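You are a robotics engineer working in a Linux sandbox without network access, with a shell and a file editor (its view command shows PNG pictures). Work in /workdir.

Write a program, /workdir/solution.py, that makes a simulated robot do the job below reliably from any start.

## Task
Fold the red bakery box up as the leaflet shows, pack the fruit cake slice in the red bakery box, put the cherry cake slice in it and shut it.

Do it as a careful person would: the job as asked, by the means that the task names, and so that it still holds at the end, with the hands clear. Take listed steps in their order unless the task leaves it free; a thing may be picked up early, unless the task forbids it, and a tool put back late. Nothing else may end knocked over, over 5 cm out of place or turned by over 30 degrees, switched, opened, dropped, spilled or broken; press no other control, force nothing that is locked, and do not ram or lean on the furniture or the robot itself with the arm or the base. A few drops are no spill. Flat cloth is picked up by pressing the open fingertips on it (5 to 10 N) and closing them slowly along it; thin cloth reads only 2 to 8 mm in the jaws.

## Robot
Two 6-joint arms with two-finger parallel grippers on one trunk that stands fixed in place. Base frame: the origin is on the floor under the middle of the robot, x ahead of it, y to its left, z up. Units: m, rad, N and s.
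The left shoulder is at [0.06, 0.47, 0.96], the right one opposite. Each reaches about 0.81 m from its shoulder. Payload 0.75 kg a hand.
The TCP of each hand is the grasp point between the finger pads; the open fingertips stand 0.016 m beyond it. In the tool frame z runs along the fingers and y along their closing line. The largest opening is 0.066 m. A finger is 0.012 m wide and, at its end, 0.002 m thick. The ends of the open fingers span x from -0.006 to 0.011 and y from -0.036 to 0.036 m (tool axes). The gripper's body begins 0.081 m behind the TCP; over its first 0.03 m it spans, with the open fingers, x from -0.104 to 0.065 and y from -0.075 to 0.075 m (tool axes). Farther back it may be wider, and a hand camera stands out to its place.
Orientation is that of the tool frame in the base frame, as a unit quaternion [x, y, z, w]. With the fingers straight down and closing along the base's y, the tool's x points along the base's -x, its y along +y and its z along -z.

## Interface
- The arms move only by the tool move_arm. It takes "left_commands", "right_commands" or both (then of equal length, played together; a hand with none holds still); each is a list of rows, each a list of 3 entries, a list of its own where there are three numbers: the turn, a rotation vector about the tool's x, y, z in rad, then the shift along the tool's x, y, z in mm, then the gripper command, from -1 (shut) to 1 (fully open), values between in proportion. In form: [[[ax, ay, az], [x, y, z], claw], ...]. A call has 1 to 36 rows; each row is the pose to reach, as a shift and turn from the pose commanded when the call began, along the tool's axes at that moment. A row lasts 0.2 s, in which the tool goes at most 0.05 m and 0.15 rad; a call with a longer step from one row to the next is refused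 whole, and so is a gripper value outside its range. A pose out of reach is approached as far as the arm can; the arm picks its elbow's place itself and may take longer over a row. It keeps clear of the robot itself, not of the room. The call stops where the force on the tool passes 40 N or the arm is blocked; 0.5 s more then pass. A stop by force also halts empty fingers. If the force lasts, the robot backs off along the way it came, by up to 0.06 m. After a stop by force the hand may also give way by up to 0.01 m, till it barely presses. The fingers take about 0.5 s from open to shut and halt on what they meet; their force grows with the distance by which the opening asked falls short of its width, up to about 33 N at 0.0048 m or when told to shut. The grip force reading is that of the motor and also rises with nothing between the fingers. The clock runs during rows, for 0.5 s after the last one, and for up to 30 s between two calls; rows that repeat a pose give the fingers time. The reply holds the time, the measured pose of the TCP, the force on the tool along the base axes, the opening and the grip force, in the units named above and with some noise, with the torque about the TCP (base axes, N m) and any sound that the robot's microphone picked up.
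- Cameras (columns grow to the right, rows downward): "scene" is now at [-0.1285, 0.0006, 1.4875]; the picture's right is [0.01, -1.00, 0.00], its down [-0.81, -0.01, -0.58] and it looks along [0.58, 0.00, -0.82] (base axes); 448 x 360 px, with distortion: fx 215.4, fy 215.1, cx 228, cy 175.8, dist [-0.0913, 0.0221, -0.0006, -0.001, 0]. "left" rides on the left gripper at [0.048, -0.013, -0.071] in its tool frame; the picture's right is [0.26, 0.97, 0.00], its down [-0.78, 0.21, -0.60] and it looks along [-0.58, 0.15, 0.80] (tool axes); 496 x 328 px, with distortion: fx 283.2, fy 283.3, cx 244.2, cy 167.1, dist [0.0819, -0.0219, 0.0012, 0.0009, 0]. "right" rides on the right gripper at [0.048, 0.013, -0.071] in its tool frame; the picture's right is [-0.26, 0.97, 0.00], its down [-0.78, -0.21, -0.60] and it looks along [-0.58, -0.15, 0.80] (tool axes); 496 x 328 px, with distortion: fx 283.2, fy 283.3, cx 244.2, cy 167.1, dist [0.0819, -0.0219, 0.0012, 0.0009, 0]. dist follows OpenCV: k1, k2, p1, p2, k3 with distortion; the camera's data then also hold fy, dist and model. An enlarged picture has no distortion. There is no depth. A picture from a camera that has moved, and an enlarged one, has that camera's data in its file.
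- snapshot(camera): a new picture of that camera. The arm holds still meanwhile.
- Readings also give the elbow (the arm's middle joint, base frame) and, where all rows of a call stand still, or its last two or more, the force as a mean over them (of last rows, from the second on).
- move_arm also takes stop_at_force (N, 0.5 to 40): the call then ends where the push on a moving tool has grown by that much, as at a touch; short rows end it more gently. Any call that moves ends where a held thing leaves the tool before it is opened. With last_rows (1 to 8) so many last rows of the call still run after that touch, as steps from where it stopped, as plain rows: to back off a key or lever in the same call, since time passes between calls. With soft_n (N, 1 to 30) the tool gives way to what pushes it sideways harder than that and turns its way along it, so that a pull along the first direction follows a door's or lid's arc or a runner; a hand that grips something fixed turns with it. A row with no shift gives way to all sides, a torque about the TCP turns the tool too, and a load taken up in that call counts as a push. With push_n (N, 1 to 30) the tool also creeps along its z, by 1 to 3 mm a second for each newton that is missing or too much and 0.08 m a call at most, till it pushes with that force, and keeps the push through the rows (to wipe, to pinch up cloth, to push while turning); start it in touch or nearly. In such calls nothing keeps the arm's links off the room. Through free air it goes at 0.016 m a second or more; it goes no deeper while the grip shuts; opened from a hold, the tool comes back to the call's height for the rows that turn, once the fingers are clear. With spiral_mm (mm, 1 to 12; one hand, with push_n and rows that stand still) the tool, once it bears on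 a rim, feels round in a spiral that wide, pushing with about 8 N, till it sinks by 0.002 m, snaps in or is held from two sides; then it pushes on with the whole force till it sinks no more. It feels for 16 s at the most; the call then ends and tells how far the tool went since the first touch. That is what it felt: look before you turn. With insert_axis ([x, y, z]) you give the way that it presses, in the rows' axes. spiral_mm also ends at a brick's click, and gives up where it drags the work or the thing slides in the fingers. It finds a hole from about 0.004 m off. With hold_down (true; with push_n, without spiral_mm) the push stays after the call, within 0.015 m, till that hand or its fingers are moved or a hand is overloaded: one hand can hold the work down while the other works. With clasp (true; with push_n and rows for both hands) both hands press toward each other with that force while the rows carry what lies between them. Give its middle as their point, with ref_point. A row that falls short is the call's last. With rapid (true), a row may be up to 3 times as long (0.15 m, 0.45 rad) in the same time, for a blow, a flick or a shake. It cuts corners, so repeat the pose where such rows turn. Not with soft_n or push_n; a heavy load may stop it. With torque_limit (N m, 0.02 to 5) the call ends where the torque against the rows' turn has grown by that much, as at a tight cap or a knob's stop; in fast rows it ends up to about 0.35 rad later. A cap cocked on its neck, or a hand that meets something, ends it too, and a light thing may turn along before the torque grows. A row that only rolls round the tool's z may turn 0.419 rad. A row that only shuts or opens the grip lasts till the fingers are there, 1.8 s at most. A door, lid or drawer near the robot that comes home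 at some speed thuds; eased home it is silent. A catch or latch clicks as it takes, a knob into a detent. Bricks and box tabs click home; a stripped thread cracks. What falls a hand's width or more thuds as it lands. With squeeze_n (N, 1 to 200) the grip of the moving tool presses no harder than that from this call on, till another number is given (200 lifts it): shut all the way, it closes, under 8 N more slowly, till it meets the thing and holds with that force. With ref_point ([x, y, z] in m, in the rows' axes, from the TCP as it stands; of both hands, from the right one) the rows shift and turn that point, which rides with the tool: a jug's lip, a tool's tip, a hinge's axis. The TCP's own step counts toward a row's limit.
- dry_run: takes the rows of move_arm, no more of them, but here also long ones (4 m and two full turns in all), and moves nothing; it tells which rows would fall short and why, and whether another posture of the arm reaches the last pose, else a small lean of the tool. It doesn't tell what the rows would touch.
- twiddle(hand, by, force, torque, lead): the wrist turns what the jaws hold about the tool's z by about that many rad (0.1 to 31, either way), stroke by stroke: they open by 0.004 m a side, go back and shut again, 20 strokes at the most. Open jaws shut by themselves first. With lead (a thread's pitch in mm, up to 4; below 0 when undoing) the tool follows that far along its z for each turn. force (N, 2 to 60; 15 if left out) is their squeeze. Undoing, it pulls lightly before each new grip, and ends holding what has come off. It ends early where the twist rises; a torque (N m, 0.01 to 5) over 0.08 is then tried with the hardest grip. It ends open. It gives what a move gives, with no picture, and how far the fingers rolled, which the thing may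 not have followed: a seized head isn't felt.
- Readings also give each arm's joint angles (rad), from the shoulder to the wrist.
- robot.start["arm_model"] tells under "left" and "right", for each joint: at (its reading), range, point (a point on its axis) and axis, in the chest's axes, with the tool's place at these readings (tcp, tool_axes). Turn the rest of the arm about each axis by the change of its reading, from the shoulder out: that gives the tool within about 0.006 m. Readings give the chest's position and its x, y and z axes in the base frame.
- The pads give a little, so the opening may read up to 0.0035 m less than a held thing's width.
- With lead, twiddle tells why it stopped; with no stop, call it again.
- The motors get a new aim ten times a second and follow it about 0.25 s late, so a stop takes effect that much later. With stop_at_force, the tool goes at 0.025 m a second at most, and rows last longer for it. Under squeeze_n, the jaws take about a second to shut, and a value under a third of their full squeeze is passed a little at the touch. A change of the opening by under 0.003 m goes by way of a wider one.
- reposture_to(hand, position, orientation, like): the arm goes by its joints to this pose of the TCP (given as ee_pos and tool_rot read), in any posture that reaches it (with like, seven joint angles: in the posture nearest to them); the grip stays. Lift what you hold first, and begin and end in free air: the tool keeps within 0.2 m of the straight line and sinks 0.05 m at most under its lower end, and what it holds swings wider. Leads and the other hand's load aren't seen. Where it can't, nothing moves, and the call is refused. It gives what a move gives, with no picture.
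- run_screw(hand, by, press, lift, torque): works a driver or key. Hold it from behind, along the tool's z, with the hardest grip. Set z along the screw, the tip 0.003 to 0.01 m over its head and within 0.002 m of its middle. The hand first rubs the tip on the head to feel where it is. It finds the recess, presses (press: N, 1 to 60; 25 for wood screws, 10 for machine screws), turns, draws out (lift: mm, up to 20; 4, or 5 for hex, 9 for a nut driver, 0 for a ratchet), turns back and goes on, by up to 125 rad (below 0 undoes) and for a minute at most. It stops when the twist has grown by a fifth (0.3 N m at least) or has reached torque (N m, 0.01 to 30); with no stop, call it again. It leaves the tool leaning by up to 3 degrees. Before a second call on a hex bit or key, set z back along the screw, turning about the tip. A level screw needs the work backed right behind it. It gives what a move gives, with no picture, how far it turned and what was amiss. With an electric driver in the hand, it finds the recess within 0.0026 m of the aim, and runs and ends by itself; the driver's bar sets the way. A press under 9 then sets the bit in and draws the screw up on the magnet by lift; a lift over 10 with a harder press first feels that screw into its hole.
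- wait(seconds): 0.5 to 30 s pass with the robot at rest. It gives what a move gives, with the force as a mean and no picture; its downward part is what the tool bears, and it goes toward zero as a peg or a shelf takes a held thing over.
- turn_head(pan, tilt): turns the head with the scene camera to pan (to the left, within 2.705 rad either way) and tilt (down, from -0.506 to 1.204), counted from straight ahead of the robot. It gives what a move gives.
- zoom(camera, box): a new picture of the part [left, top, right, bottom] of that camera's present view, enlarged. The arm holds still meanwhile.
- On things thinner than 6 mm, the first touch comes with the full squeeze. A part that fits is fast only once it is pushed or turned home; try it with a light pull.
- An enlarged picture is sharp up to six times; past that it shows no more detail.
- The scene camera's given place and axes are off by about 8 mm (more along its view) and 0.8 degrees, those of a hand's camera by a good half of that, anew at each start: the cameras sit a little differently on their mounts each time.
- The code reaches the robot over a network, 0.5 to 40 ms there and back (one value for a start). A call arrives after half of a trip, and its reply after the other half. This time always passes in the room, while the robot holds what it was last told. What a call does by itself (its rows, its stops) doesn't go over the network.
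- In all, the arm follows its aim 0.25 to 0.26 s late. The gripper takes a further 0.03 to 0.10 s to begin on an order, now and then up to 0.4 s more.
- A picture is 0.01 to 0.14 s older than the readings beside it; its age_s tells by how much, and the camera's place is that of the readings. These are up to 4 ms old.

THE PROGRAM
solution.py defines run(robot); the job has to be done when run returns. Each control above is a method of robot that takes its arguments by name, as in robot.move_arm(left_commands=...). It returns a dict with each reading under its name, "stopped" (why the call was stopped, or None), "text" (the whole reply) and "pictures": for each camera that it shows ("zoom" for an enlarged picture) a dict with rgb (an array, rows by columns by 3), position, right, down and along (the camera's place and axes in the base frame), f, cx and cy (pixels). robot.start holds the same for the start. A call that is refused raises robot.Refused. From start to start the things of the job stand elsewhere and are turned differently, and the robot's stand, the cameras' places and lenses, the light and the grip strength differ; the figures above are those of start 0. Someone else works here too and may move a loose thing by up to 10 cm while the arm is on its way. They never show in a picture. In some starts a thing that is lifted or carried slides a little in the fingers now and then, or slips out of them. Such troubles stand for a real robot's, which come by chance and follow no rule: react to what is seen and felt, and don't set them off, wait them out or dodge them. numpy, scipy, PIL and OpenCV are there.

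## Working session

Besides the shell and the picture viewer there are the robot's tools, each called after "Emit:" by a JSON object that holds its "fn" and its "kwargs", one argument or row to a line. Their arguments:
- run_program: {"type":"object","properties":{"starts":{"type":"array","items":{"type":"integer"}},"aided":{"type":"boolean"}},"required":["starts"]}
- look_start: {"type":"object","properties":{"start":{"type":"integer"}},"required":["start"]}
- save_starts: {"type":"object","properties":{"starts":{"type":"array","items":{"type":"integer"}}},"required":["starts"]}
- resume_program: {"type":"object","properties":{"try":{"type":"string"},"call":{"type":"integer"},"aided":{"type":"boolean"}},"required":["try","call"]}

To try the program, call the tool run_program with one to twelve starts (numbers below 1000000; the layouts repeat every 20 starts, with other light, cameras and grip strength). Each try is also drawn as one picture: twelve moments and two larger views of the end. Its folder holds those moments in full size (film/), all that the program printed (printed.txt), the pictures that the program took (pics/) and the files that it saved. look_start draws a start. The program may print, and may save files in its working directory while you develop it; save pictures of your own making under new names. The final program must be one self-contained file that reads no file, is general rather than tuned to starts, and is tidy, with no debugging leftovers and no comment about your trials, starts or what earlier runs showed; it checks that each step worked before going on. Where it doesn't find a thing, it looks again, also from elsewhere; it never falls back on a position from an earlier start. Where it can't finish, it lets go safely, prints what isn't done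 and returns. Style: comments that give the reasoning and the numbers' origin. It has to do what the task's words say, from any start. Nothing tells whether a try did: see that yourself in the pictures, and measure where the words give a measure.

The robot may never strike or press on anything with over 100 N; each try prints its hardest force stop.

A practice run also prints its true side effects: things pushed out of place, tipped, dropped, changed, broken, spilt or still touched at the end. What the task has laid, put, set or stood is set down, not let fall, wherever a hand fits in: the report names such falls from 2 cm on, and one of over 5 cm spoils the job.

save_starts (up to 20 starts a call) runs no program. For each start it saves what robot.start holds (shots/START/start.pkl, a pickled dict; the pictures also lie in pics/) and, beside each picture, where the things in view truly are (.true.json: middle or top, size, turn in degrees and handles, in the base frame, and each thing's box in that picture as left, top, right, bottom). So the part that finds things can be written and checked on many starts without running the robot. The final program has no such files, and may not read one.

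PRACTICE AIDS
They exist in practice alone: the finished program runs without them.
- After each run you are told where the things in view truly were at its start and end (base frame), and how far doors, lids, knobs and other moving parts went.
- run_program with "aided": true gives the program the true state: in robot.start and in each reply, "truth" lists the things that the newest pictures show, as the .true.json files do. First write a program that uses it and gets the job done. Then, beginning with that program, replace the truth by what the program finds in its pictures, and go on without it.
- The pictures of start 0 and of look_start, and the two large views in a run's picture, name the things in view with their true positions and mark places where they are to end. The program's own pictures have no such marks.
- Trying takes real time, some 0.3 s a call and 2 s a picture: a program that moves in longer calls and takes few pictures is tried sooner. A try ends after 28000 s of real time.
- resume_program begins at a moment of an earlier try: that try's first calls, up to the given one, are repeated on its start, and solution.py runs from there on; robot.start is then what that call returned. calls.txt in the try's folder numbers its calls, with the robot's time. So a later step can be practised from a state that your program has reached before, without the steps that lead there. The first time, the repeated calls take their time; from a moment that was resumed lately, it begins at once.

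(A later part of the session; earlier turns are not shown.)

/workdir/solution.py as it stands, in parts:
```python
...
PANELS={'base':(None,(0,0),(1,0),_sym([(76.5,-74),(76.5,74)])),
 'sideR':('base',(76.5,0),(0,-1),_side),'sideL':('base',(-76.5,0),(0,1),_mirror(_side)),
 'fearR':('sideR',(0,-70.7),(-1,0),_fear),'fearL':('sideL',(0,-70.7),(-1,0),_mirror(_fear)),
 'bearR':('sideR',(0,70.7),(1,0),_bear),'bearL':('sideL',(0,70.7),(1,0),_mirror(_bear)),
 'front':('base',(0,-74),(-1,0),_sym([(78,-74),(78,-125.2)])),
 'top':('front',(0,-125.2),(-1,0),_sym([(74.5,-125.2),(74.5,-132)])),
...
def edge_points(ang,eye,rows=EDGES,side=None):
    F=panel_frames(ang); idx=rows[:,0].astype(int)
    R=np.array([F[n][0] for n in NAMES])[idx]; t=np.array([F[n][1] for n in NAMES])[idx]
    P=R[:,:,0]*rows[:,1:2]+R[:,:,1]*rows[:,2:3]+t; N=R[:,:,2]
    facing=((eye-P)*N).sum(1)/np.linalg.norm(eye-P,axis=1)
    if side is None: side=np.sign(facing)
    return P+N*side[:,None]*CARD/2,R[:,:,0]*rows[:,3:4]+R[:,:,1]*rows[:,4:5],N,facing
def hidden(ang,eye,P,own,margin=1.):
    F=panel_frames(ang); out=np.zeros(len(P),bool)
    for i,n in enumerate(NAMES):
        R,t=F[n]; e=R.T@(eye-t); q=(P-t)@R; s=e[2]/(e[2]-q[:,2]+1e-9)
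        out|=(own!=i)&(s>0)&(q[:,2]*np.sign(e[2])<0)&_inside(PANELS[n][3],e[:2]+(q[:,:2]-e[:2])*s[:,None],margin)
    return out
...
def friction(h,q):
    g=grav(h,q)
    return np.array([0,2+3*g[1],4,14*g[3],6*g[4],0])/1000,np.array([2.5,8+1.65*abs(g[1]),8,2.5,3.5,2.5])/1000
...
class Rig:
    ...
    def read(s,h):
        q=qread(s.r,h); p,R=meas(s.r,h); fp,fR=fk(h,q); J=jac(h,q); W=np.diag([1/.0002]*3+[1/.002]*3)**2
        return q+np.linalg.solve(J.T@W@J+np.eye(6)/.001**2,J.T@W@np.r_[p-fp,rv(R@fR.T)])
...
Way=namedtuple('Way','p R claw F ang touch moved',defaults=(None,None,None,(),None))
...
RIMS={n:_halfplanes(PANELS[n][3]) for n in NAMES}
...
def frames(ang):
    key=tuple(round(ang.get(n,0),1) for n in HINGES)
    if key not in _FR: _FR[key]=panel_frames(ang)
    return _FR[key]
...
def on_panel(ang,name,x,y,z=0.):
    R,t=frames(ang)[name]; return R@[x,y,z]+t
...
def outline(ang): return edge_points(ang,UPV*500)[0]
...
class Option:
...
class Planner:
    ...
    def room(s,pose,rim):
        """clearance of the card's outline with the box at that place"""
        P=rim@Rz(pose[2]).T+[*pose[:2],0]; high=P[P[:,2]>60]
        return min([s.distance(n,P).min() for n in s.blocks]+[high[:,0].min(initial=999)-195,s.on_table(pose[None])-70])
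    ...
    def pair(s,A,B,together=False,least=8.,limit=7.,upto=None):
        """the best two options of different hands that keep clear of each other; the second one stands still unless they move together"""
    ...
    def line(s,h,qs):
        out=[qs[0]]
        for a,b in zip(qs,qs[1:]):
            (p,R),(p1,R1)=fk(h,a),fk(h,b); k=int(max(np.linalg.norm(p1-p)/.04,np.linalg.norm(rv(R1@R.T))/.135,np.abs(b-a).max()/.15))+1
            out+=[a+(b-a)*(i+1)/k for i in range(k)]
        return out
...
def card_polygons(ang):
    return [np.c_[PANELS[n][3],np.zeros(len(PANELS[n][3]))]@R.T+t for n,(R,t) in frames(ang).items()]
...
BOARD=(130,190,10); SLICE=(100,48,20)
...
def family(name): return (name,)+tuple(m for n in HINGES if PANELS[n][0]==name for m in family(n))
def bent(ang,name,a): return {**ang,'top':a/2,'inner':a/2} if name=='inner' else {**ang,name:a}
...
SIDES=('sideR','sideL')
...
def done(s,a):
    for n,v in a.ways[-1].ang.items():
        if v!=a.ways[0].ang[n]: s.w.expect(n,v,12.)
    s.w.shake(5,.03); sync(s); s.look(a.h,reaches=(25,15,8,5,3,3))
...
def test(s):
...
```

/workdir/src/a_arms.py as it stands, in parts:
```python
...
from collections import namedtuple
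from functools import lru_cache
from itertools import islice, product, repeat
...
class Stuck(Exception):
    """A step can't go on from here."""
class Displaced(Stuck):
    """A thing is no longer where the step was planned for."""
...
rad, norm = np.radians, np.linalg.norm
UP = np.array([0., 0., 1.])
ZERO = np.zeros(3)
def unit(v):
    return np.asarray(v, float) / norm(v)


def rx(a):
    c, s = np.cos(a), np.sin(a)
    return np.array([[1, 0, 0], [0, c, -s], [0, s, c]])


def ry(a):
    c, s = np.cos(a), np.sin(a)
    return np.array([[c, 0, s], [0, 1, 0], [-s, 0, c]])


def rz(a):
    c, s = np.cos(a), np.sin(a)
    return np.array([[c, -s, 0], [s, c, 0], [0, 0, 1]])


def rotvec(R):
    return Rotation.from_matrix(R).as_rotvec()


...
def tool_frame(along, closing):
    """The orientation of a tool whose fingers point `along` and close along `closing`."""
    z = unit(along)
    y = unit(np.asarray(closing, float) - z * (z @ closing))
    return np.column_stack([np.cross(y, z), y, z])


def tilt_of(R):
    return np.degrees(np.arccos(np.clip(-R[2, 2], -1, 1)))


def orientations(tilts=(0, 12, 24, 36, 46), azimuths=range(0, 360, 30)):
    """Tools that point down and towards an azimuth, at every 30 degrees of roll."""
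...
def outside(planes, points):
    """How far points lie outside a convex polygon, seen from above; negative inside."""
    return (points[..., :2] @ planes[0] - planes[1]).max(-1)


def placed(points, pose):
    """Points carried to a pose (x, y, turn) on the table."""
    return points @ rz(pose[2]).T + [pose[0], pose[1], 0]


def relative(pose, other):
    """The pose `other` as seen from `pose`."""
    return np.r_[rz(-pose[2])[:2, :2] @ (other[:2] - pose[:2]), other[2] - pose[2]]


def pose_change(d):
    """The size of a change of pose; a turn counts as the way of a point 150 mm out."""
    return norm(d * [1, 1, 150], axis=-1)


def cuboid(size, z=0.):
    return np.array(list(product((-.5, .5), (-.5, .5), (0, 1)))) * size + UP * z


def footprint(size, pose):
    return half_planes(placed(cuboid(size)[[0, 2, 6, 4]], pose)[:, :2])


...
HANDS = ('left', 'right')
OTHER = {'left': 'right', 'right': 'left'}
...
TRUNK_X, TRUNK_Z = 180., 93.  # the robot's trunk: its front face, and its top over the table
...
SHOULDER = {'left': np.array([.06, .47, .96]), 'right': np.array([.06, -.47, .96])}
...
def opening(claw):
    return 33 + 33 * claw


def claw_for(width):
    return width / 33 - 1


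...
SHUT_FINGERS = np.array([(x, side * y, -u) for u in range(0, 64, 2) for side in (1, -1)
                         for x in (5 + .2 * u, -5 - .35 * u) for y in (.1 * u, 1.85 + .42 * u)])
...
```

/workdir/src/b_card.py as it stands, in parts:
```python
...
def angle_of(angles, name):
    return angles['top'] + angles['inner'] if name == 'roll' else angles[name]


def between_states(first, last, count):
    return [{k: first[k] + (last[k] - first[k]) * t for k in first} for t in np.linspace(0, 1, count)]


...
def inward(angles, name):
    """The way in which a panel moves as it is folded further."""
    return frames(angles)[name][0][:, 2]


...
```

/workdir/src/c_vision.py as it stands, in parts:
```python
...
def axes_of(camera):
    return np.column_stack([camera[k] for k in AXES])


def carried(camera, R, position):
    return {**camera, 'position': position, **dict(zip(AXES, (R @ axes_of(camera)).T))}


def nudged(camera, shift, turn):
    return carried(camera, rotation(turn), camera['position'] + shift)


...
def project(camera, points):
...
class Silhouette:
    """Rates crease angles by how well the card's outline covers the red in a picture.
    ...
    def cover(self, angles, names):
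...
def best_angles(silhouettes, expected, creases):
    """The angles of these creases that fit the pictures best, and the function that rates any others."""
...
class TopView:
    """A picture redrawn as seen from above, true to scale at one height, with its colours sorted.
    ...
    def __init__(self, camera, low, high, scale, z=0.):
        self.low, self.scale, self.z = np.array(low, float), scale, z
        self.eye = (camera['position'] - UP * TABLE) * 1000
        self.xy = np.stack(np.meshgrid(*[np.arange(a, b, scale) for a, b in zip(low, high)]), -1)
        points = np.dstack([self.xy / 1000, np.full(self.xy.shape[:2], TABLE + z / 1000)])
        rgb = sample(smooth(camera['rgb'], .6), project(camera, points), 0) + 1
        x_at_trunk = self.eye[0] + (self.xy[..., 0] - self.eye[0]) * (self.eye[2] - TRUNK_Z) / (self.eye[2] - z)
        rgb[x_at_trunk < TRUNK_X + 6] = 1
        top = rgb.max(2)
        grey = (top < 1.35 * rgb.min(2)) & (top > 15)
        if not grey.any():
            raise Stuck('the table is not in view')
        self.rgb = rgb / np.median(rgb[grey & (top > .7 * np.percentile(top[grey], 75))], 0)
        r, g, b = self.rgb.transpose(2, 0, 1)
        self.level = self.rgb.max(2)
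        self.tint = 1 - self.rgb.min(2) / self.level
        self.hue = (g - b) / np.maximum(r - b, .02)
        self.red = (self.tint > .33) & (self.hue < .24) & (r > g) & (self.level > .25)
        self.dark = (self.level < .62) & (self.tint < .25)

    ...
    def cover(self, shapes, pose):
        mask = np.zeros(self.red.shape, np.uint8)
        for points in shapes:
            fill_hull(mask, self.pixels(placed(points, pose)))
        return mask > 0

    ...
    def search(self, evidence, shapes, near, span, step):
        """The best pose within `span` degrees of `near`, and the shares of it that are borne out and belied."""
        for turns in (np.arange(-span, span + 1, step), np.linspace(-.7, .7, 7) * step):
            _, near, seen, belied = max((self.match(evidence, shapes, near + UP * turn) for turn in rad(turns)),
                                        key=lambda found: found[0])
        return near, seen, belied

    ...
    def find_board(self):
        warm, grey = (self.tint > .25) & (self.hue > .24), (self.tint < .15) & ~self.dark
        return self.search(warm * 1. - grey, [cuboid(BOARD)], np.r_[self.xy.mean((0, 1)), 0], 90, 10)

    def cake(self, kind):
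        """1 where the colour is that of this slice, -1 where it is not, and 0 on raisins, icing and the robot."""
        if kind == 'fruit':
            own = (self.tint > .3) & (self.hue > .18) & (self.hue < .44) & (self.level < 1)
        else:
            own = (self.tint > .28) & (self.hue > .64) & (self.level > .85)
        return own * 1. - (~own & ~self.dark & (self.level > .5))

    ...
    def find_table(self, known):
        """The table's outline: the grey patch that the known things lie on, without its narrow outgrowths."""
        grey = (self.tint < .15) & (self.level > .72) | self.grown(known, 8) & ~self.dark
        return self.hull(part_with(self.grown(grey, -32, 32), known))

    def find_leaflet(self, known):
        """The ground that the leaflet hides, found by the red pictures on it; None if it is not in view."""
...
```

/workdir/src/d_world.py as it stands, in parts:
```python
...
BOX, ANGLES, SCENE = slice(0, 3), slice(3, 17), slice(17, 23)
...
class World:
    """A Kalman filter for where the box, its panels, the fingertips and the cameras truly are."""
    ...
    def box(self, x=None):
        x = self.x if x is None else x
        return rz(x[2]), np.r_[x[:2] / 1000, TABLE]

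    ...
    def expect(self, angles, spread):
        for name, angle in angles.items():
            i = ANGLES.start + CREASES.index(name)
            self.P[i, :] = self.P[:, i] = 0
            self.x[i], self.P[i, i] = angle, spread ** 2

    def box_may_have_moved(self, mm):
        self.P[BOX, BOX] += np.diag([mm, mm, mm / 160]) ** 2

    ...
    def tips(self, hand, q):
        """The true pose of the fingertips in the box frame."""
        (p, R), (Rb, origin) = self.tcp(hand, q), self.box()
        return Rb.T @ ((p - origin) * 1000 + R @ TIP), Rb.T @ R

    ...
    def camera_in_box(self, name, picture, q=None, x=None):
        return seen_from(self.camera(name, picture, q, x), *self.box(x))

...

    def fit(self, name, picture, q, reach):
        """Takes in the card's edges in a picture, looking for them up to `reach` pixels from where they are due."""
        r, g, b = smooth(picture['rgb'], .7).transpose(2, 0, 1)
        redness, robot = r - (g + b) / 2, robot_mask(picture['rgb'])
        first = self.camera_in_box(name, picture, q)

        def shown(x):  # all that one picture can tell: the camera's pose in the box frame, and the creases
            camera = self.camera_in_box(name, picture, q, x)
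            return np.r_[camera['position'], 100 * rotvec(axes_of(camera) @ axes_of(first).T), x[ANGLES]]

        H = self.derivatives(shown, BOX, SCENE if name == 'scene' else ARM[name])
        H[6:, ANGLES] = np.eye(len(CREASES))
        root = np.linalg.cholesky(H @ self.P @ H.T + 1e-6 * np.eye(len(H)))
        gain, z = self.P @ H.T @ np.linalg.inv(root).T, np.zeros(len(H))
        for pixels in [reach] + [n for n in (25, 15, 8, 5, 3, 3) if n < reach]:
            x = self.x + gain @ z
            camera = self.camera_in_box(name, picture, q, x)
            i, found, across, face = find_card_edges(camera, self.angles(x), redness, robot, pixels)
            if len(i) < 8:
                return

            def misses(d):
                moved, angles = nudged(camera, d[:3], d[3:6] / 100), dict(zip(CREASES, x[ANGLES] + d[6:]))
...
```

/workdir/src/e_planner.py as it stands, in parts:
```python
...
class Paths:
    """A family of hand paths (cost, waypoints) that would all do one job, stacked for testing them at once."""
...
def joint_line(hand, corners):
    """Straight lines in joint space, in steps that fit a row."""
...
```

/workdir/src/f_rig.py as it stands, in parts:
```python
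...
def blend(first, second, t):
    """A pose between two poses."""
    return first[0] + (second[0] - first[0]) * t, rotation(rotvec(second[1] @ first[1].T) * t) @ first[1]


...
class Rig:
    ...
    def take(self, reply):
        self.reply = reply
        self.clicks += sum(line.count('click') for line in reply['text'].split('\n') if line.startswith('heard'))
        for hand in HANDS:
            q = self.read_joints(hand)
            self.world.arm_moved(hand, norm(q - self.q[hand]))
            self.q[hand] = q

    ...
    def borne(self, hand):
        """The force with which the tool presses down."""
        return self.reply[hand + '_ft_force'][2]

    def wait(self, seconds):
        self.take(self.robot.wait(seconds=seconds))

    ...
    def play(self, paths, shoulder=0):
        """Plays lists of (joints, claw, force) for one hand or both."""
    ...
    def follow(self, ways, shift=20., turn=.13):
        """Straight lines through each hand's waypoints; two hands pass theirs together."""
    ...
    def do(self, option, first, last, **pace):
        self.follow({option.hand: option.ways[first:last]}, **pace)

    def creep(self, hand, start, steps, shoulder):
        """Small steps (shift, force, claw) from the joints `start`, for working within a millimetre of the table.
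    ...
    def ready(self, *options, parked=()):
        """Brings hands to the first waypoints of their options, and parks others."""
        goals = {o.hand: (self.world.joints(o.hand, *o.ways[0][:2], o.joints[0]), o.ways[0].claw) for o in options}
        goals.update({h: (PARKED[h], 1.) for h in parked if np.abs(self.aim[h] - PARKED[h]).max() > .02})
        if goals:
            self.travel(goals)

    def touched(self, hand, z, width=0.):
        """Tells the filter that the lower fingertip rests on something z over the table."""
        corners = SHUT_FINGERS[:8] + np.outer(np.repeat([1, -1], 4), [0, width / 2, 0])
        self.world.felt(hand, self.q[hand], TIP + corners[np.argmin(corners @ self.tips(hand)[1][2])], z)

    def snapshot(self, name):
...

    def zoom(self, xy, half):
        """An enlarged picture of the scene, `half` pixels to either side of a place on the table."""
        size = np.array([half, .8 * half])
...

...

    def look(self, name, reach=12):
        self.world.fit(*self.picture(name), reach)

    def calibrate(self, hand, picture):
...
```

```bash
cd /workdir/src
python - <<'EOF'
import re
p='d_world.py'; t=open(p).read()
t=t.replace('''    def fit(self, name, picture, q, reach):
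        """Takes in the card's edges in a picture, looking for them up to `reach` pixels from where they are due."""''','''    def fit(self, name, picture, q, reach=8):
        """Takes in the card's edges in a picture, looking at least `reach` pixels from where they are due."""''')
t=t.replace('''        for pixels in [reach] +''','''        # The less sure the camera's pose, the farther the edges may be from their places.
        drift = root[:3] / norm(first['position']) + np.cross(root[3:6].T / 100, first['along']).T
        reach = int(np.clip(1.5 * first['f'] * norm(axes_of(first)[:, :2].T @ drift) + 4, reach, 35))
        for pixels in [reach] +''')
open(p,'w').write(t)
p='f_rig.py'; t=open(p).read()
t=t.replace('''    def look(self, name, reach=12):
        self.world.fit(*self.picture(name), reach)''','''    def look(self, *names):
        for name in names:
            self.world.fit(*self.picture(name))''')
open(p,'w').write(t)
p='c_vision.py'; t=open(p).read()
t=t.replace('''        rgb[x_at_trunk < TRUNK_X + 6] = 1
''','''        rgb[(x_at_trunk < TRUNK_X + 6) | ((points - camera['position']) @ camera['along'] < .02)] = 1
''')
open(p,'w').write(t)
EOF
cat > g_paths.py <<'EOF'
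# --------------------------------------------------------------------------------------------- the hands' paths

# Each function yields (cost, waypoints) for the ways in which one hand could do a thing. Creased card springs back
# to about 0.6 of its bend beyond the first 12 degrees, so a panel that is to stand upright is bent to about 140.

def upright_tool(flip, lean=0., slant=0.):
    """Fingers down and closing along y, leaning towards +y and slanting about their closing line."""
    return rx(rad(lean)) @ tool_frame(-UP, [0, flip, 0]) @ ry(rad(slant * flip))


def touching(angles, name, x, y, R):
    """The place of the tips at which the shut fingers just touch a panel's outer face."""
    Q, t = frames(angles)[name]
    points = SHUT_FINGERS @ (Q.T @ R).T + [x, y, 0]
    depths = points[outside(RIMS[name], points) < 0, 2]
    return Q @ [x, y, -CARD / 2 - (depths.max() if len(depths) else 0)] + t


def pushing(angles, name, xy, R, off=0., away=0., touch=()):
    """Shut fingers on a panel's outer face, or `off` it and `away` along the tool."""
    return Way(touching(angles, name, *xy, R) - inward(angles, name) * off - R[:, 2] * away, R, -1, angles,
               (name,) + touch)


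def standing_walls(angles):
    return tuple(name for name in SIDES if angles[name] > 70) + ('front',) * (angles['inner'] > 80)


def wall_grips(angles, walls):
    """Three waypoints: over a standing wall, astride it, and shut on it at half its height."""
    for name, along, slant, flip in product(walls, (0, -12, 12, -25, 25, -50, 50), range(-50, 51, 10), (1, -1)):
        if name == 'front':
            R, p, touch = upright_tool(flip, 0, slant), np.array([along, -70.6, 29]), FRONT_WALL
            above = p + UP * 55
        else:
            R, touch = tool_frame(-UP, [flip, 0, 0]) @ ry(rad(slant)), (name,)
            p = np.array([PANELS[name].hinge[0], along, 27])
            above = p - R[:, 2] * 65
        yield .1 + abs(slant) / 40 + abs(along) / 150, [
            Way(at, R, claw, angles, touch) for at, claw in ((above, claw_for(36)), (p, claw_for(36)), (p, -1))]


FLOOR_SPOTS = [(.2 * (abs(x) + abs(y)) / 36, (x, y)) for x, y in product((0, -36, 36), repeat=2)]


def hold_paths(spots, states, walls=()):
    """The box slides at a touch, so one hand holds it: by pressing on its floor, or by a wall."""
    for R, (cost, xy) in product(orientations(), spots):
        p = np.array([*xy, CARD - (SHUT_FINGERS @ R[2]).min()])
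        yield cost + tilt_of(R) / 40, ([Way(p - R[:, 2] * away, R, -1, states[0], ('table',)) for away in (70, 12)]
                                       + [Way(p, R, -1, angles, ('table',)) for angles in states])
    for cost, ways in wall_grips(states[0], walls):
        yield cost, ways + [ways[2]._replace(angles=angles) for angles in states[1:]]


def move_paths(angles, goal):
    """The box is led by a standing wall. While it is flat a fingertip slides it, without turning it."""
    walls = standing_walls(angles)

    def along(way, t):
        return way._replace(p=placed(way.p, goal * t), R=rz(goal[2] * t) @ way.R, carried=goal * t)

    for cost, ways in wall_grips(angles, walls) if walls else hold_paths([(0, (0, 30)), (.2, (0, 0))], [angles]):
        yield cost, ways + [along(ways[2], t) for t in (.33, .67, 1)] + [along(way, 1) for way in ways[1::-1]]


def survey_paths(angles, spot):
    """Poses from which a hand's camera looks at a spot of the flat box."""
    for R, distance in product(orientations((0, 15, 30, 45)), (230, 320)):
        ray = R @ unit([-.46, 0, .89])  # the part of the camera's view that the fingers leave free
        if ray[2] < -.55:
            p = np.array([*spot, 0]) - ray * distance - R @ [45, 0, -87]
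            yield tilt_of(R) / 30 + 4 * max(0, ray[2] + .75) + (distance - 230) / 90, [Way(p, R, 1, angles)] * 2


# The free edge by which a flat panel is lifted, and the direction from there to its crease.
FREE_EDGE = {'sideR': ((127.8, 0), (-1, 0, 0)), 'sideL': ((-127.8, 0), (1, 0, 0)), 'inner': ((0, -181.2), (0, 1, 0))}


def lift_paths(angles, name, rise, sweep):
    """No finger gets under flat card, but a rubber pad pressed against the cut edge carries it up by friction.

    The jaws are open, with the rear finger's pad at the edge. `rise` holds the states while the pad carries it.
    In `sweep` the fingertip has got behind the panel and bends it: state, depth behind the edge, opening, and
    the share of the extra lean that makes room for the other hand."""
    xy, d = map(np.array, FREE_EDGE[name])
    touch = ('table',) + family('front' if name == 'inner' else name)
    for along, slant, flip in product((0, -18, 18, -42, 42), (0, -8, 8, -16, 16), (1, -1)):
        for more_lean, more_slant in ((0, 0), (12, 0), (24, 0)) + ((0, 14), (14, 14)) * (slant != 0):
            def way(state, depth=0., width=50., share=0., back=0., up=0., floor=False):
                lean = rad(8 + more_lean * share)  # lifts the leading finger off the card
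                ahead = d * np.cos(lean) + UP * np.sin(lean)
                R = tool_frame(d * np.sin(lean) - UP * np.cos(lean), ahead * flip)
                R = R @ ry(rad(slant + np.sign(slant) * more_slant * share))
                depth -= 3 * (name == 'inner' and abs(along) > 24)  # the tabs stand out
                p = on_panel(state, name, *(xy + d[:2] * depth + np.abs(d[1::-1]) * along), -CARD / 2)
                p = p * [1, 1, not floor] + ahead * width / 2 - d * back + UP * (up + 5 * abs(R[2, 0]))
                return Way(p, R, claw_for(width), state, touch)

            yield abs(slant) / 10 + abs(along) / 50 + (more_lean + more_slant) / 40, (
                [way(angles, back=back, up=up, floor=True) for back, up in ((8, 60), (7, 10), (4, 0), (0, 0))]
                + [way(state) for state in rise] + [way(*step) for step in sweep]
                + [way(*sweep[-1], back=8), way(*sweep[-1], back=10, up=45)])


def ear_paths(angles, name):
    """A fingertip pushes an upright ear round, far past square, and comes back with it."""
    xy = np.sign(PANELS[name].outline[1]) * [108, 109]
    states, rest = between_states(angles, bent(angles, **{name: 138}), 7), bent(angles, **{name: 70})
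    for R in orientations((0, 12, 22, 30, 37, 44)):
        first, last = [inward(state, name) @ R[:, 2] for state in (states[0], states[-1])]
        if first > -.8 and last > -.45:
            yield 2 * max(0, .2 - last) + tilt_of(R) / 40, (
                [pushing(angles, name, xy, R, 14, 60), pushing(angles, name, xy, R, 12)]
                + [pushing(state, name, xy, R) for state in states]
                + [pushing(rest, name, xy, R, 8), pushing(rest, name, xy, R, 12, 55)])


def roll_paths(angles):
    """One finger rolls the inner layer over and down while the other backs the front wall from outside."""
    roll, front = angle_of(angles, 'roll'), angles['front']
    for x, slant, flip in product((-35, 35), range(-30, 31, 10), (1, -1)):
        def way(front, roll, lean, width=None, back=0., up=0., push=0.):
            state, R = bent(angles, front=front, roll=roll), upright_tool(flip, lean, slant)
            ahead, leading = R[:, 1] * flip, on_panel(state, 'inner', x, -176, -CARD / 2) + [0, -back, up]
            width = (leading[1] + 75.5) / ahead[1] if width is None else width
            return Way(leading - ahead * width / 2, R, claw_for(width), state, ('table',) + FRONT_WALL, -UP * push)

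        yield 1.2 + abs(slant) / 30, [
            way(front, roll, 20, 54, 22, 50), way(front, roll, 20, 54, *((18, 0) if front + roll < 120 else (0, 18))),
            way(80, roll + 10, 20, 54, 2), way(90, max(65, roll + 18), 20, 54, push=2),
            way(90, max(100, roll + 24), 20, push=5), way(90, 125, 18, push=6), way(90, 145, 12, push=6),
            way(90, 162, 3, push=6), way(90, 180, 0, push=4), way(90, 180, 0, 30, -10), way(90, 180, 0, 30, -10, 55)]


def tip_paths(angles):
    """The lid is too heavy for a pad's friction. So the empty tray is tipped over on to it, the table bends the
    back crease, and the lid comes up as the tray is set down again."""
    crease, rest = np.array([0, 74, CARD / 2]), bent(angles, back=36)
    for cost, ways in wall_grips(angles, ('front',)):
        held = ways[2]
        tipped = [held._replace(p=crease + rx(-rad(t)) @ (held.p - crease), R=rx(-rad(t)) @ held.R, angles=FLAT,
                                force=-UP * min(8, t / 3)) for t in np.linspace(0, 97, 7)[1:]]
        seated = [held._replace(R=rx(rad(t)) @ held.R, angles=rest, force=-UP * 10) for t in (0, 8, 8)]
        yield cost, ways + tipped + tipped[-2::-1] + seated + [way._replace(angles=rest) for way in ways[::-1]]


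def lean_paths(angles):
    """A fingertip leans the lid forward from behind, which sets it steeper and starts its own crease."""
    steps = ((52, 4), (65, 12), (72, 25), (78, 37), (83, 47), (72, 40), (56, 28), (42, 19))
    states = [angles] + [bent(angles, back=back, lid=max(lid, angles['lid'])) for back, lid in steps]
    for R, x in product(orientations((30, 40, 50), range(225, 316, 15)), (0, -20, 20)):
        def way(state, *clear):
            return pushing(state, 'flap', (x, 270), R, *clear, touch=('lid',))

        yield abs(tilt_of(R) - 42) / 30 + abs(R[0, 2]) + abs(x) / 50, (
            [way(angles, 14, 55), way(angles, 12)] + [way(state) for state in states]
            + [way(states[-1], 12), way(states[-1], 16, 55)])


def pinch_paths(name, xy, states, slants, width):
    """The jaws take a panel of the lid from beyond the lid's end, and turn with it through these states."""
    for slant, flip in product(slants, (1, -1)):
        grip = tool_frame(rz(rad(slant)) @ [0, -1, 0], UP * flip)

        def way(state, claw, away=0.):
            R = frames(state)[name][0] @ grip
            return Way(on_panel(state, name, *xy) - R[:, 2] * away, R, claw, state, (name, 'lid'))

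        yield abs(slant) / 40, ([way(states[0], claw_for(width), away) for away in (65, 0)]
                                + [way(state, -1) for state in states]
                                + [way(states[-1], claw_for(width), away) for away in (0, 50)])


def twist_paths(angles, wing):
    """The wrist's roll gives a pinched wing its first bend."""
    side = np.sign(PANELS[wing].hinge[0])
    for extra, back in ((-1.5, angles['back']), (-.7, 80)):
        states = between_states(angles, bent(angles, back=back, **{wing: 112}), 6)
        states += between_states(states[-1], bent(angles, **{wing: 56}), 3)[1:]
        for cost, ways in pinch_paths(wing, (101 * side, 232), states, -side * np.arange(10, 41, 5), 30):
            yield cost + extra, ways


def clamp_paths(angles, wing):
    """The jaws squeeze a wing flat against the lid, after which it rests a little past square and clears the wall."""
    out = np.array([np.sign(PANELS[wing].hinge[0]), 0, 0])
    for flip, (extra, steeper) in product((1, -1), ((-1.5, 8), (-.7, 35))):
        def way(state, tilt=0., width=None, off=0., away=0.):
            # The pads stand astride the crease, on the two outer faces, 28 mm from it.
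            half, F = rad(180 - state[wing]) / 2, frames(state)['lid'][0]
            c, s = np.cos(half), np.sin(half)
            R = rx(-rad(tilt)) @ tool_frame(-F[:, 1], F @ (UP * c + out * s) * flip)
            p = on_panel(state, 'lid', 72 * out[0], 233) + F @ (UP * s - out * c) * (28 * c - CARD / 2 * s - 5 - off)
            return Way(p - R[:, 2] * away, R, claw_for(56 * s + CARD * c if width is None else width), state,
                       (wing, 'lid') + ('flap',) * (off == 0))

        def at(angle):
            return bent(angles, back=min(88, angles['back'] + steeper), **{wing: angle})

        rest = bent(angles, **{wing: 96})
        yield extra, [way(angles, 10, 64, 32, 50), way(angles, 10, 64, 32), way(angles, 10, 64),
                      way(at(angles[wing]), 10), way(at(100), 7), way(at(125), 3), way(at(150)), way(at(172), 0, 0),
                      way(at(140), 2), way(at(105), 7, 50), way(rest, 7, 62, 30), way(rest, 7, 62, 30, 60)]


def flap_paths(angles):
    """The pinched flap is stood up while the lid lies back on the table; then the lid is led up again by it.

    The lid has no catch. The flap is creased only lightly, so that its spring wedges it behind the front wall."""
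    def state(back, lid, flap):
        return bent(angles, back=back, lid=lid, flap=flap)

    states = between_states(angles, state(0, 0, 90), 5) + [
        state(0, 0, 106), state(20, 2, 70), state(48, 8, 50), state(74, 14, 36), state(54, 10, 44), state(36, 6, 52)]
    for x in (0, -15, 15):
        for cost, ways in pinch_paths('flap', (x, 291), states, (0, -10, 10, -20, 20), 36):
            yield cost + abs(x) / 60, ways


# The slices lie side by side along y, 12 mm apart: that leaves room for a finger on either side of each, and for
# the wings. They are carried no higher than it takes to pass over the 54 mm walls.
SLICE_X, SLICE_Y, CARRY_HEIGHT = 30., 2., 68.


def grasps(angles, kind, pose, z):
    """Ways to take a slice across its width and lift it, and the tool's slant and height on the slice."""
    for lean, slant, flip in product((0, -6, 6, -12, 12), (0, -12, 12, -22, 22, -30, 30), (1, -1)):
        R, height, touch = rz(pose[2]) @ upright_tool(flip, lean, slant), 8 + abs(lean) / 6, (kind, 'board', 'floor')
        p = np.array([*pose[:2], z + height])
        ways = [Way(p - R[:, 2] * 70, R, 1, angles), Way(p, R, 1, angles, touch + SIDES),
                Way(p, R, -1, angles, touch), Way(p + UP * 28, R, -1, angles, touch)]
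        yield abs(lean) / 10 + abs(slant) / 40, ways, upright_tool(flip, 0, slant), height


def pack_paths(angles, kind, pose, z, places):
    """A slice is taken at `pose` (in the box frame), carried over the wall and set down at one of the x `places`."""
    for (cost, ways, grip, height), turn, x in product(grasps(angles, kind, pose, z), (90, -90), places):
        R, down = rz(rad(turn)) @ grip, np.array([x, SLICE_Y, CARD + height - 2])
        over = np.array([x, SLICE_Y, CARRY_HEIGHT + height])
        # Farther out than 165 mm, the half diagonals of box and slice, the slice passes the box at any height.
        share = min(1, 165 / norm(pose[:2]))
        near = np.r_[pose[:2] * share, over[2]]
        halfway = blend(ways[3], (over, R), 1 - share)[1]
        touch, free = SIDES + ('fruit', 'cherry'), claw_for(SLICE[1] + 7)
        yield cost, ways + [Way(near, halfway, -1, angles), Way(over, R, -1, angles), Way(down, R, -1, angles, touch),
                            Way(down + UP * 2, R, free, angles, touch), Way(over + UP * 10, R, free, angles)]


def drag_paths(angles, kind, pose, z, away, distance):
    """A slice beyond the reach of an upright hand is drawn nearer, with both fingertips hooked behind it."""
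    for tilt, depth, flip, upright in product(range(15, 56, 5), (12, 8, 5), (1, -1), (0, 15, 30)):
        def way(tilt, drawn, back=0.):
            R = tool_frame(away * np.sin(rad(tilt)) - UP * np.cos(rad(tilt)), np.cross(UP, away) * flip)
            fingers = SHUT_FINGERS @ R.T
            hook = -(fingers[fingers[:, 2] < depth] @ away).min()
            p = np.array([*pose[:2], z + SLICE[2] - depth]) + away * (SLICE[1] / 2 + hook - drawn)
            return Way(p - R[:, 2] * back, R, claw_for(60), angles, (kind, 'board'))

        last = max(15, tilt - upright)
        yield tilt / 50 + (12 - depth) / 4 + upright / 60, [
            way(tilt, -7, 60), way(tilt, -7), way(tilt, 0), way((tilt + last) / 2, distance / 2), way(last, distance),
            way(last, distance - 8), way(last, distance - 8, 50)]


def stand_states(angles):
    """The states while the lid is pushed upright by its flap, waypoint for waypoint."""
    steps = ((52, 13, 3), (64, 19, 6), (72, 25, 8)) + ((78, 32, 9),) * 4
    return [angles] * 3 + [bent(angles, back=max(back, angles['back']), lid=max(lid, angles['lid']),
                                flap=angles['flap'] + flap) for back, lid, flap in steps]


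def stand_paths(states):
    for R, x in product(orientations((30, 40, 48), range(210, 316, 15)), (-30, 0, 30)):
        yield abs(tilt_of(R) - 40) / 30 + abs(R[0, 2]) / 2 + abs(x) / 100, [
            pushing(state, 'flap', (x, 288), R, *clear, touch=('lid',))
            for state, clear in zip(states, [(18, 55), (16, 0)] + [()] * 8)]


def steady_paths(states):
    """The jaws hold the front wall till the lid stands, and lean out from under the flap as they leave."""
    steps = ([(0, 36, -70.6, 88, 0), (0, 36, -70.6, 33, 0)] + [(0, 0, -70.6, 33, 8)] * 5
             + [(8, 40, -68, 35, 0), (32, 44, -70, 55, 0), (36, 44, -108, 100, 0)])
    for x, slant, flip, keep in product((0, -12, 12), range(-30, 31, 10), (1, -1), (0, 1)):
        yield abs(slant) / 40 + abs(x) / 60, [
            Way(np.array([x, y, z]), upright_tool(flip, lean, slant * (keep or not lean)), claw_for(width), state,
                FRONT_WALL, -UP * push) for (lean, width, y, z, push), state in zip(steps, states)]


# Back, lid and flap, and the push on the flap. Its tip has to be inside the front wall when the lid is at 72.
TUCK = ((86, 36, 75, 1), (88, 48, 88, 3), (88, 58, 100, 4), (88, 66, 108, 4), (88, 72, 106, 3), (88, 78, 104, 2))


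def press_ways(angles, x, R):
    """Shut fingers press the lid home, near its front edge."""
    shut, p = bent(angles, back=90, lid=90, flap=90), np.array([x, -42, 54 - (SHUT_FINGERS @ R[2]).min()])
    return [Way(p + UP * up, R, -1, state, ('lid', 'flap'), -UP * push)
            for up, state, push in ((52, angles, 0), (28, angles, 0), (0, shut, 7), (0, shut, 7), (55, shut, 0))]


def press_paths(angles):
    for R in orientations((0, 12, 24, 36)):
        yield tilt_of(R) / 40, press_ways(angles, 0, R)


def tuck_paths(angles):
    """With the jaws astride the flap's crease, the front finger presses the flap in while the rear one brings the
    lid down."""
    states = [bent(angles, back=back, lid=lid, flap=flap) for back, lid, flap, _ in TUCK]
    for x, slant, lean, flip in product((-25, 0, 25), range(-30, 31, 10), (18, 26), (1, -1)):
        R = upright_tool(flip, lean, slant)

        def way(state, push=0., up=0., off=0.):
            p = on_panel(state, 'flap', x, 288, -CARD / 2 - 1 - off) + R[:, 1] * flip * 16 + UP * up
            return Way(p, R, claw_for(32), state, ('flap', 'lid') + FRONT_WALL, inward(state, 'flap') * push)

        yield abs(slant) / 40 + abs(x) / 60, (
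            [way(angles, 0, 45), way(angles, 0, 14), way(angles, 1), way(angles, 1)]
            + [way(state, step[3]) for state, step in zip(states, TUCK)]
            + [way(states[-1], 0, 4, 9), way(states[-1], 0, 40, 9)] + press_ways(states[-1], x, R))


def backstop_paths(states):
    """Shut fingers stand behind the back wall, or the tuck would push the box away."""
    for R in orientations((15, 25, 35), range(225, 316, 15)):
        fingers = SHUT_FINGERS @ R.T
        y = 75.5 - fingers[fingers[:, 2] < 26, 1].min()

        def way(state, off=0., up=0., push=0.):
            p = np.array([0, y + off + 51 * np.cos(rad(state['back'])), 28 + up])
            return Way(p, R, -1, state, ('back', 'lid'), np.array([0, -push, 0]))

        yield abs(tilt_of(R) - 25) / 30 + abs(R[0, 2]), (
            [way(states[0], 30, 50)] * 3 + [way(states[3], 8)] + [way(state, push=2) for state in states[4:9]]
            + [way(state, 2) for state in states[9:-1]] + [way(states[-1], 25, 60)])


EOF
cat > h_job.py <<'EOF'
# ------------------------------------------------------------------------------------------------------ the job

# Places (x, y, degrees) where both arms reach the box well for each kind of step; the search begins there.
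GOOD_PLACE = {'sideR': (395, 125, 25), 'sideL': (405, 100, 18), 'front': (380, 100, 4), 'lid': (370, 80, 0),
              'pack': (360, 50, 0)}
TABLE_VIEW = ((200, -520), (860, 640), 4.)  # all of the table that an arm could reach, and the scale to draw it at


class Job(Rig):

    def __init__(self, robot):
        super().__init__(robot)
        self.holder = self.worker = self.board = None  # the options that the hands are at; the board's pose
        self.slices = {}  # the pose and the height of the ground of each slice that has been seen
        self.done = set()  # steps that leave nothing to be measured later

    # Finding things

    def begin(self):
        """Finds the flat box and the room, and learns each arm's errors from two views of the box."""
        for hand in HANDS:
            self.calibrate(hand, self.robot.start['pictures'][hand])
        picture = self.robot.start['pictures']['scene']
        for pan in (None, 0, .35, -.35):
            if pan:
                self.take(self.robot.turn_head(pan=pan, tilt=.95))
            if pan is not None:
                picture = self.snapshot('scene')
                self.scene = {k: v for k, v in picture.items() if k != 'rgb'}
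            view = TopView(self.world.camera('scene', picture), *TABLE_VIEW)
            self.world.x[BOX], seen, belied = view.find_box(FLAT, np.r_[view.xy.mean((0, 1)), 0], 180)
            if pan is None:
                self.see_room(picture)
                self.park()
            elif seen > .5 and belied < .15:
                break
        else:
            raise Stuck('the flat box is not in view')
        self.look('scene')
        for first, spots in ((True, ((20, 90), (0, -70))), (False, ((60, -20), (-60, -30)))):
            options = [self.planner.options([h], survey_paths(FLAT, spot), 0) for h, spot in zip(HANDS, spots)]
            try:
                options = self.planner.pair(*options, together=True, least=40)[1]
            except Stuck:
                options = [self.planner.best(options[0] or options[1])]
            self.ready(*options, parked=set(HANDS) - {o.hand for o in options})
            self.check_box()
            for option in options:
                name, shot, q = self.picture(option.hand)
                if first:
                    self.calibrate(name, shot)
                self.world.fit(name, shot, q, 15)
        self.look('scene')
        self.see_room(picture)
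        self.done.add('begin')

    def park(self):
        self.ready(parked=HANDS)

    def see_room(self, picture):
        view, blocks = TopView(self.world.camera('scene', picture), *TABLE_VIEW), self.planner.blocks
        known = view.cover(card_polygons(self.world.angles()), self.world.pose)
        board, seen, _ = view.find_board()
        if seen > .4:
            self.board = board
            blocks['board'] = Block(footprint(BOARD, board), BOARD[2] + SLICE[2] * (not self.slices), 0)
            known |= view.cover([cuboid((*BOARD[:2], 30))], board)
        self.planner.table = view.find_table(known)
        leaflet = view.find_leaflet(known)
        if leaflet is not None:
            blocks['leaflet'] = Block(leaflet, 300, .25)  # a card on a stand that leans back by 14 degrees

    def find_box(self, span=24, sure=False):
        """Looks for the box near its place; gives how far off it was. `sure` leaves it unless that place is belied."""
        world, picture = self.world, self.picture('scene', 85)
        pose, angles = world.pose, world.angles()
        view = TopView(world.camera(*picture), pose[:2] - 360, pose[:2] + 420, 2.5)
        found, seen, belied = view.find_box(angles, pose, span)
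        change = pose_change(relative(pose, found))
        if sure and (~view.red & ~view.dark)[view.cover(card_polygons(angles), pose)].mean() < belied + .06:
            return 0.
        if change > 8 and seen > .2:
            world.x[BOX] = found
            world.box_may_have_moved(6)
            self.goal.clear()
        world.fit(*picture)
        return change

    def check_box(self):
        if self.find_box(sure=True) > 15:
            raise Displaced('the box has been moved')

    def measure(self, creases, expected, loose=False):
        """Measures the creases that a step has bent. `loose` says that no hand held the box meanwhile."""
        world, before = self.world, self.world.angles()
        # Any panel that stands may have been nudged.
        world.P[ANGLES, ANGLES] += np.diag([4. * (before[name] > 20) for name in CREASES])
        world.box_may_have_moved(4)
        world.expect({n: a for n, a in expected.items() if a != before[n]}, 5)
        if loose:
            self.find_box()
        hands = [o.hand for o in (self.worker, self.holder) if o]
        pictures = [self.picture(name) for name in ['scene'] + hands]
        undone = bent(expected, **{c: angle_of(before, c) for c in creases})
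        for again in (False, True):
            silhouettes = [Silhouette(world.camera_in_box(*picture), expected, creases) for picture in pictures]
            best, score = best_angles(silhouettes, expected, creases)
            # If the hand hides the difference between done and not done, it is taken out of the way.
            clear = score(best) - min(score(undone), score(expected)) > 500
            if again or clear or not self.worker or max(abs(undone[n] - expected[n]) for n in CREASES) < 25:
                break
            self.ready(parked=[self.worker.hand])
            pictures.append(self.picture('scene'))
        world.expect({n: best[n] for c in creases for n in (('top', 'inner') if c == 'roll' else (c,))}, 4)
        for picture in pictures:
            world.fit(*picture, 12)

    def in_box(self, pose):
        return relative(self.world.pose, pose)

    def find_slice(self, kind, near):
        """Looks for a slice near a place, then on all of the table, then from a hand's camera."""
        world = self.world
        for source in ('near', 'all', 'right', 'left'):
            if source in HANDS:
                try:
                    paths = survey_paths(world.angles(), self.in_box(np.r_[near, 0])[:2])
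                    self.ready(self.planner.best(self.planner.options([source], paths, 0)), parked=[OTHER[source]])
                except Stuck:
                    continue
                camera = world.camera(source, self.snapshot(source), self.q[source])
            else:
                camera = world.camera('scene', self.zoom(near, 50 if source == 'near' else 130))
            view = TopView(camera, *(TABLE_VIEW[:2] if source == 'all' else (near - 160, near + 160)), 2.5, 25)
            evidence, pose, z = view.cake(kind) * (outside(self.planner.table, view.xy) < 20), np.r_[near, 0], BOARD[2]
            for span, step in ((90, 10), (6, 3)):
                pose, seen, belied = view.search(evidence, [cuboid(SLICE, z)], pose, span, step)
                z = self.ground(pose)
            if seen > .4 and belied < .35:
                self.slices[kind] = fit_slice(camera, pose, z)[0], z
                self.planner.blocks[kind] = Block(footprint(SLICE, self.slices[kind][0]), z + SLICE[2], 0)
                return self.slices[kind]
        raise Stuck(f'the {kind} cake slice is not in view')

    def ground(self, pose):
        if self.board is not None and outside(footprint(BOARD, self.board), pose) < 0:
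            return BOARD[2]
        return CARD * (outside(RIMS['floor'], self.in_box(pose)) < 0)

    # Holding and moving the box

    def bear(self, option, press):
        """Presses on the box's floor till the reading shows it; gives the force that had to be asked for."""
        hand, asked = option.hand, press
        for _ in range(3):
            self.follow({hand: [option.ways[2]._replace(force=-UP * asked)]})
            missing = press - self.borne(hand)
            if missing < 3:
                break
            asked += min(1.2 * missing, 10)
        self.touched(hand, CARD)
        return asked

    def let_go(self):
        holder, self.holder = self.holder, None
        if holder:
            self.follow({holder.hand: holder.ways[2::-1]})

    def move_box(self, option):
        hand, ways, world = option.hand, option.ways, self.world
        self.let_go()
        self.ready(option, parked=[OTHER[hand]])
        self.check_box()
        self.look(hand)
        self.do(option, 1, 2)
        slid, force = ways[2].touch[0] == 'table', ZERO
        if slid:
            force = -UP * self.bear(option, 15) + unit(ways[5].p - ways[2].p) * 5
        else:
            self.grip(hand, -1)
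        p0, R0 = self.tips(hand)
        self.follow({hand: [way._replace(force=force) for way in ways[3:6]]}, 12, .08)
        p1, R1 = self.tips(hand)
        self.do(option, 6, None)
        turn = 0 if slid else rotvec(R1 @ R0.T)[2]
        world.x[BOX] += np.r_[(rz(world.pose[2]) @ (p1 - rz(turn) @ p0))[:2], turn]
        world.box_may_have_moved(8)
        self.goal.clear()
        self.find_box()
        self.look(hand)

    def places(self, good_place, rim):
        """Places with room for the box and a free way to them, those near the good one first."""
        planner, here, angles = self.planner, self.world.pose, self.world.angles()
        now, tried = outline(angles)[::2], []
        least = min(5, planner.room(here, now) - 3)
        turns = rad(np.arange(-20, 61, 6)) if standing_walls(angles) else [here[2]]
        grid = np.array(list(product(range(310, 480, 10), range(0, 240, 10), turns)))
        for pose in grid[np.argsort(pose_change(grid - [*good_place[:2], rad(good_place[2])]))]:
            if (all(pose_change(pose - other) > 24 for other in tried) and planner.room(pose, rim) > 10
                    and all(planner.room(here + (pose - here) * t, now) > least for t in (.2, .4, .6, .8))):
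                tried.append(pose)
                yield pose

    def arrange(self, choose, states, good_place, good=3.):
        """choose() gives a cost and the hands' options. Where these are poor, the box is moved to a better place."""
        world, planner, rim = self.world, self.planner, np.vstack([outline(state)[::2] for state in states])

        def rate(pose):
            kept, world.x[BOX] = world.pose, pose
            try:
                return choose()
            except Stuck:
                return np.inf, None
            finally:
                world.x[BOX] = kept

        for moves in range(4):
            here = world.pose
            cost, options = rate(here)
            cost = cost if planner.room(here, rim) > 3 else np.inf
            if cost < good + moves:
                return options
            least, lead = cost - .7, None
            for pose in islice(self.places(GOOD_PLACE[good_place], rim), 12):
                there = rate(pose)[0]
                if there < least:
                    try:
                        lead = planner.best(planner.options(HANDS, move_paths(world.angles(), relative(here, pose)), .5))
                    except Stuck:
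                        continue
                    least = there
                    if least < good - .3:
                        break
            if lead is None:
                break
            self.move_box(lead)
        options = rate(world.pose)[1]
        if options is None:
            raise Stuck('there is no place for the box at which the hands reach it')
        return options

    def prepare(self, paths, good_place, press=15., spots=FLOOR_SPOTS, walls=None, good=3., upto=None):
        """Chooses a working hand and a holding one, holds the box and brings the worker to its first waypoint."""
        planner, paths, here = self.planner, list(paths), self.world.pose
        states = [way.angles for way in paths[0][1][:upto]]
        states = [states[0], states[len(states) // 2], states[-3], states[-1]]
        walls = standing_walls(states[0]) if walls is None else walls
        paths, holds = Paths(paths), Paths(hold_paths(spots, states, walls))

        def choose():
            workers, old = planner.options(HANDS, paths), self.holder
            holders = planner.options({OTHER[option.hand] for option in workers}, holds, 0)
            if old and np.array_equal(self.world.pose, here) and (
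                    old.ways[2].touch[0] in walls or any(norm(old.ways[2].p[:2] - xy) < 1 for _, xy in spots)):
                staying = old.ways[:2] + [old.ways[2]._replace(angles=state) for state in states]
                holders = planner.options([old.hand], [(-1., staying)], 0) + holders
            return planner.pair(workers, holders, upto=upto)

        worker, holder = self.arrange(choose, states, good_place, good)
        self.worker = worker
        if self.holder and holder.ways[1] is self.holder.ways[1]:
            self.ready(worker)
        else:
            self.let_go()
            self.ready(worker, holder)
            self.check_box()
            self.look(worker.hand, holder.hand)
            self.do(holder, 1, 2)
            self.holder = holder
            if holder.ways[2].touch[0] == 'table':
                self.bear(holder, press)
            else:
                self.grip(holder.hand, -1)
                self.follow({holder.hand: [holder.ways[2]._replace(force=-UP * 8)]})
            self.world.box_may_have_moved(3)
        self.look(worker.hand)
        return worker

    def prepare_alone(self, make_paths, good_place, good=3.):
        """The same for one hand, with the other parked. The paths may depend on where the box is."""
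        def choose():
            option = self.planner.best(self.planner.options(HANDS, make_paths(), .5))
            return option.cost, option

        worker = self.worker = self.arrange(choose, [self.world.angles()], good_place, good)
        self.let_go()
        self.ready(worker, parked=[OTHER[worker.hand]])
        self.check_box()
        return worker

    # Folding

    def lift(self, name, rise, sweep, press, good_place, walls=None):
        """Lifts a flat panel by its edge and bends it; False if the pad has plainly lost the edge."""
        angles, d = self.world.angles(), np.array(FREE_EDGE[name][1], float)
        spots = [(cost + abs(y) / 60, d[:2] * x + d[1::-1] * y)
                 for cost, x in ((.4, 55), (0, 30), (0, 0), (.1, -30)) for y in (0, 30, -30)]
        option = self.prepare(lift_paths(angles, name, rise, sweep), good_place, 17, spots, walls)
        hand, ways, risen = option.hand, option.ways, 4 + len(rise)
        self.do(option, 1, 2)
        self.look(hand)
        claw, free_width, free_force = ways[2].claw, self.width(hand), self.borne(hand)
        for depth in 1.8 * np.arange(1, 6):  # the rear fingertip feels for the table, just outside the edge
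            self.follow({hand: [ways[2]._replace(p=ways[2].p - UP * depth)]}, 5)
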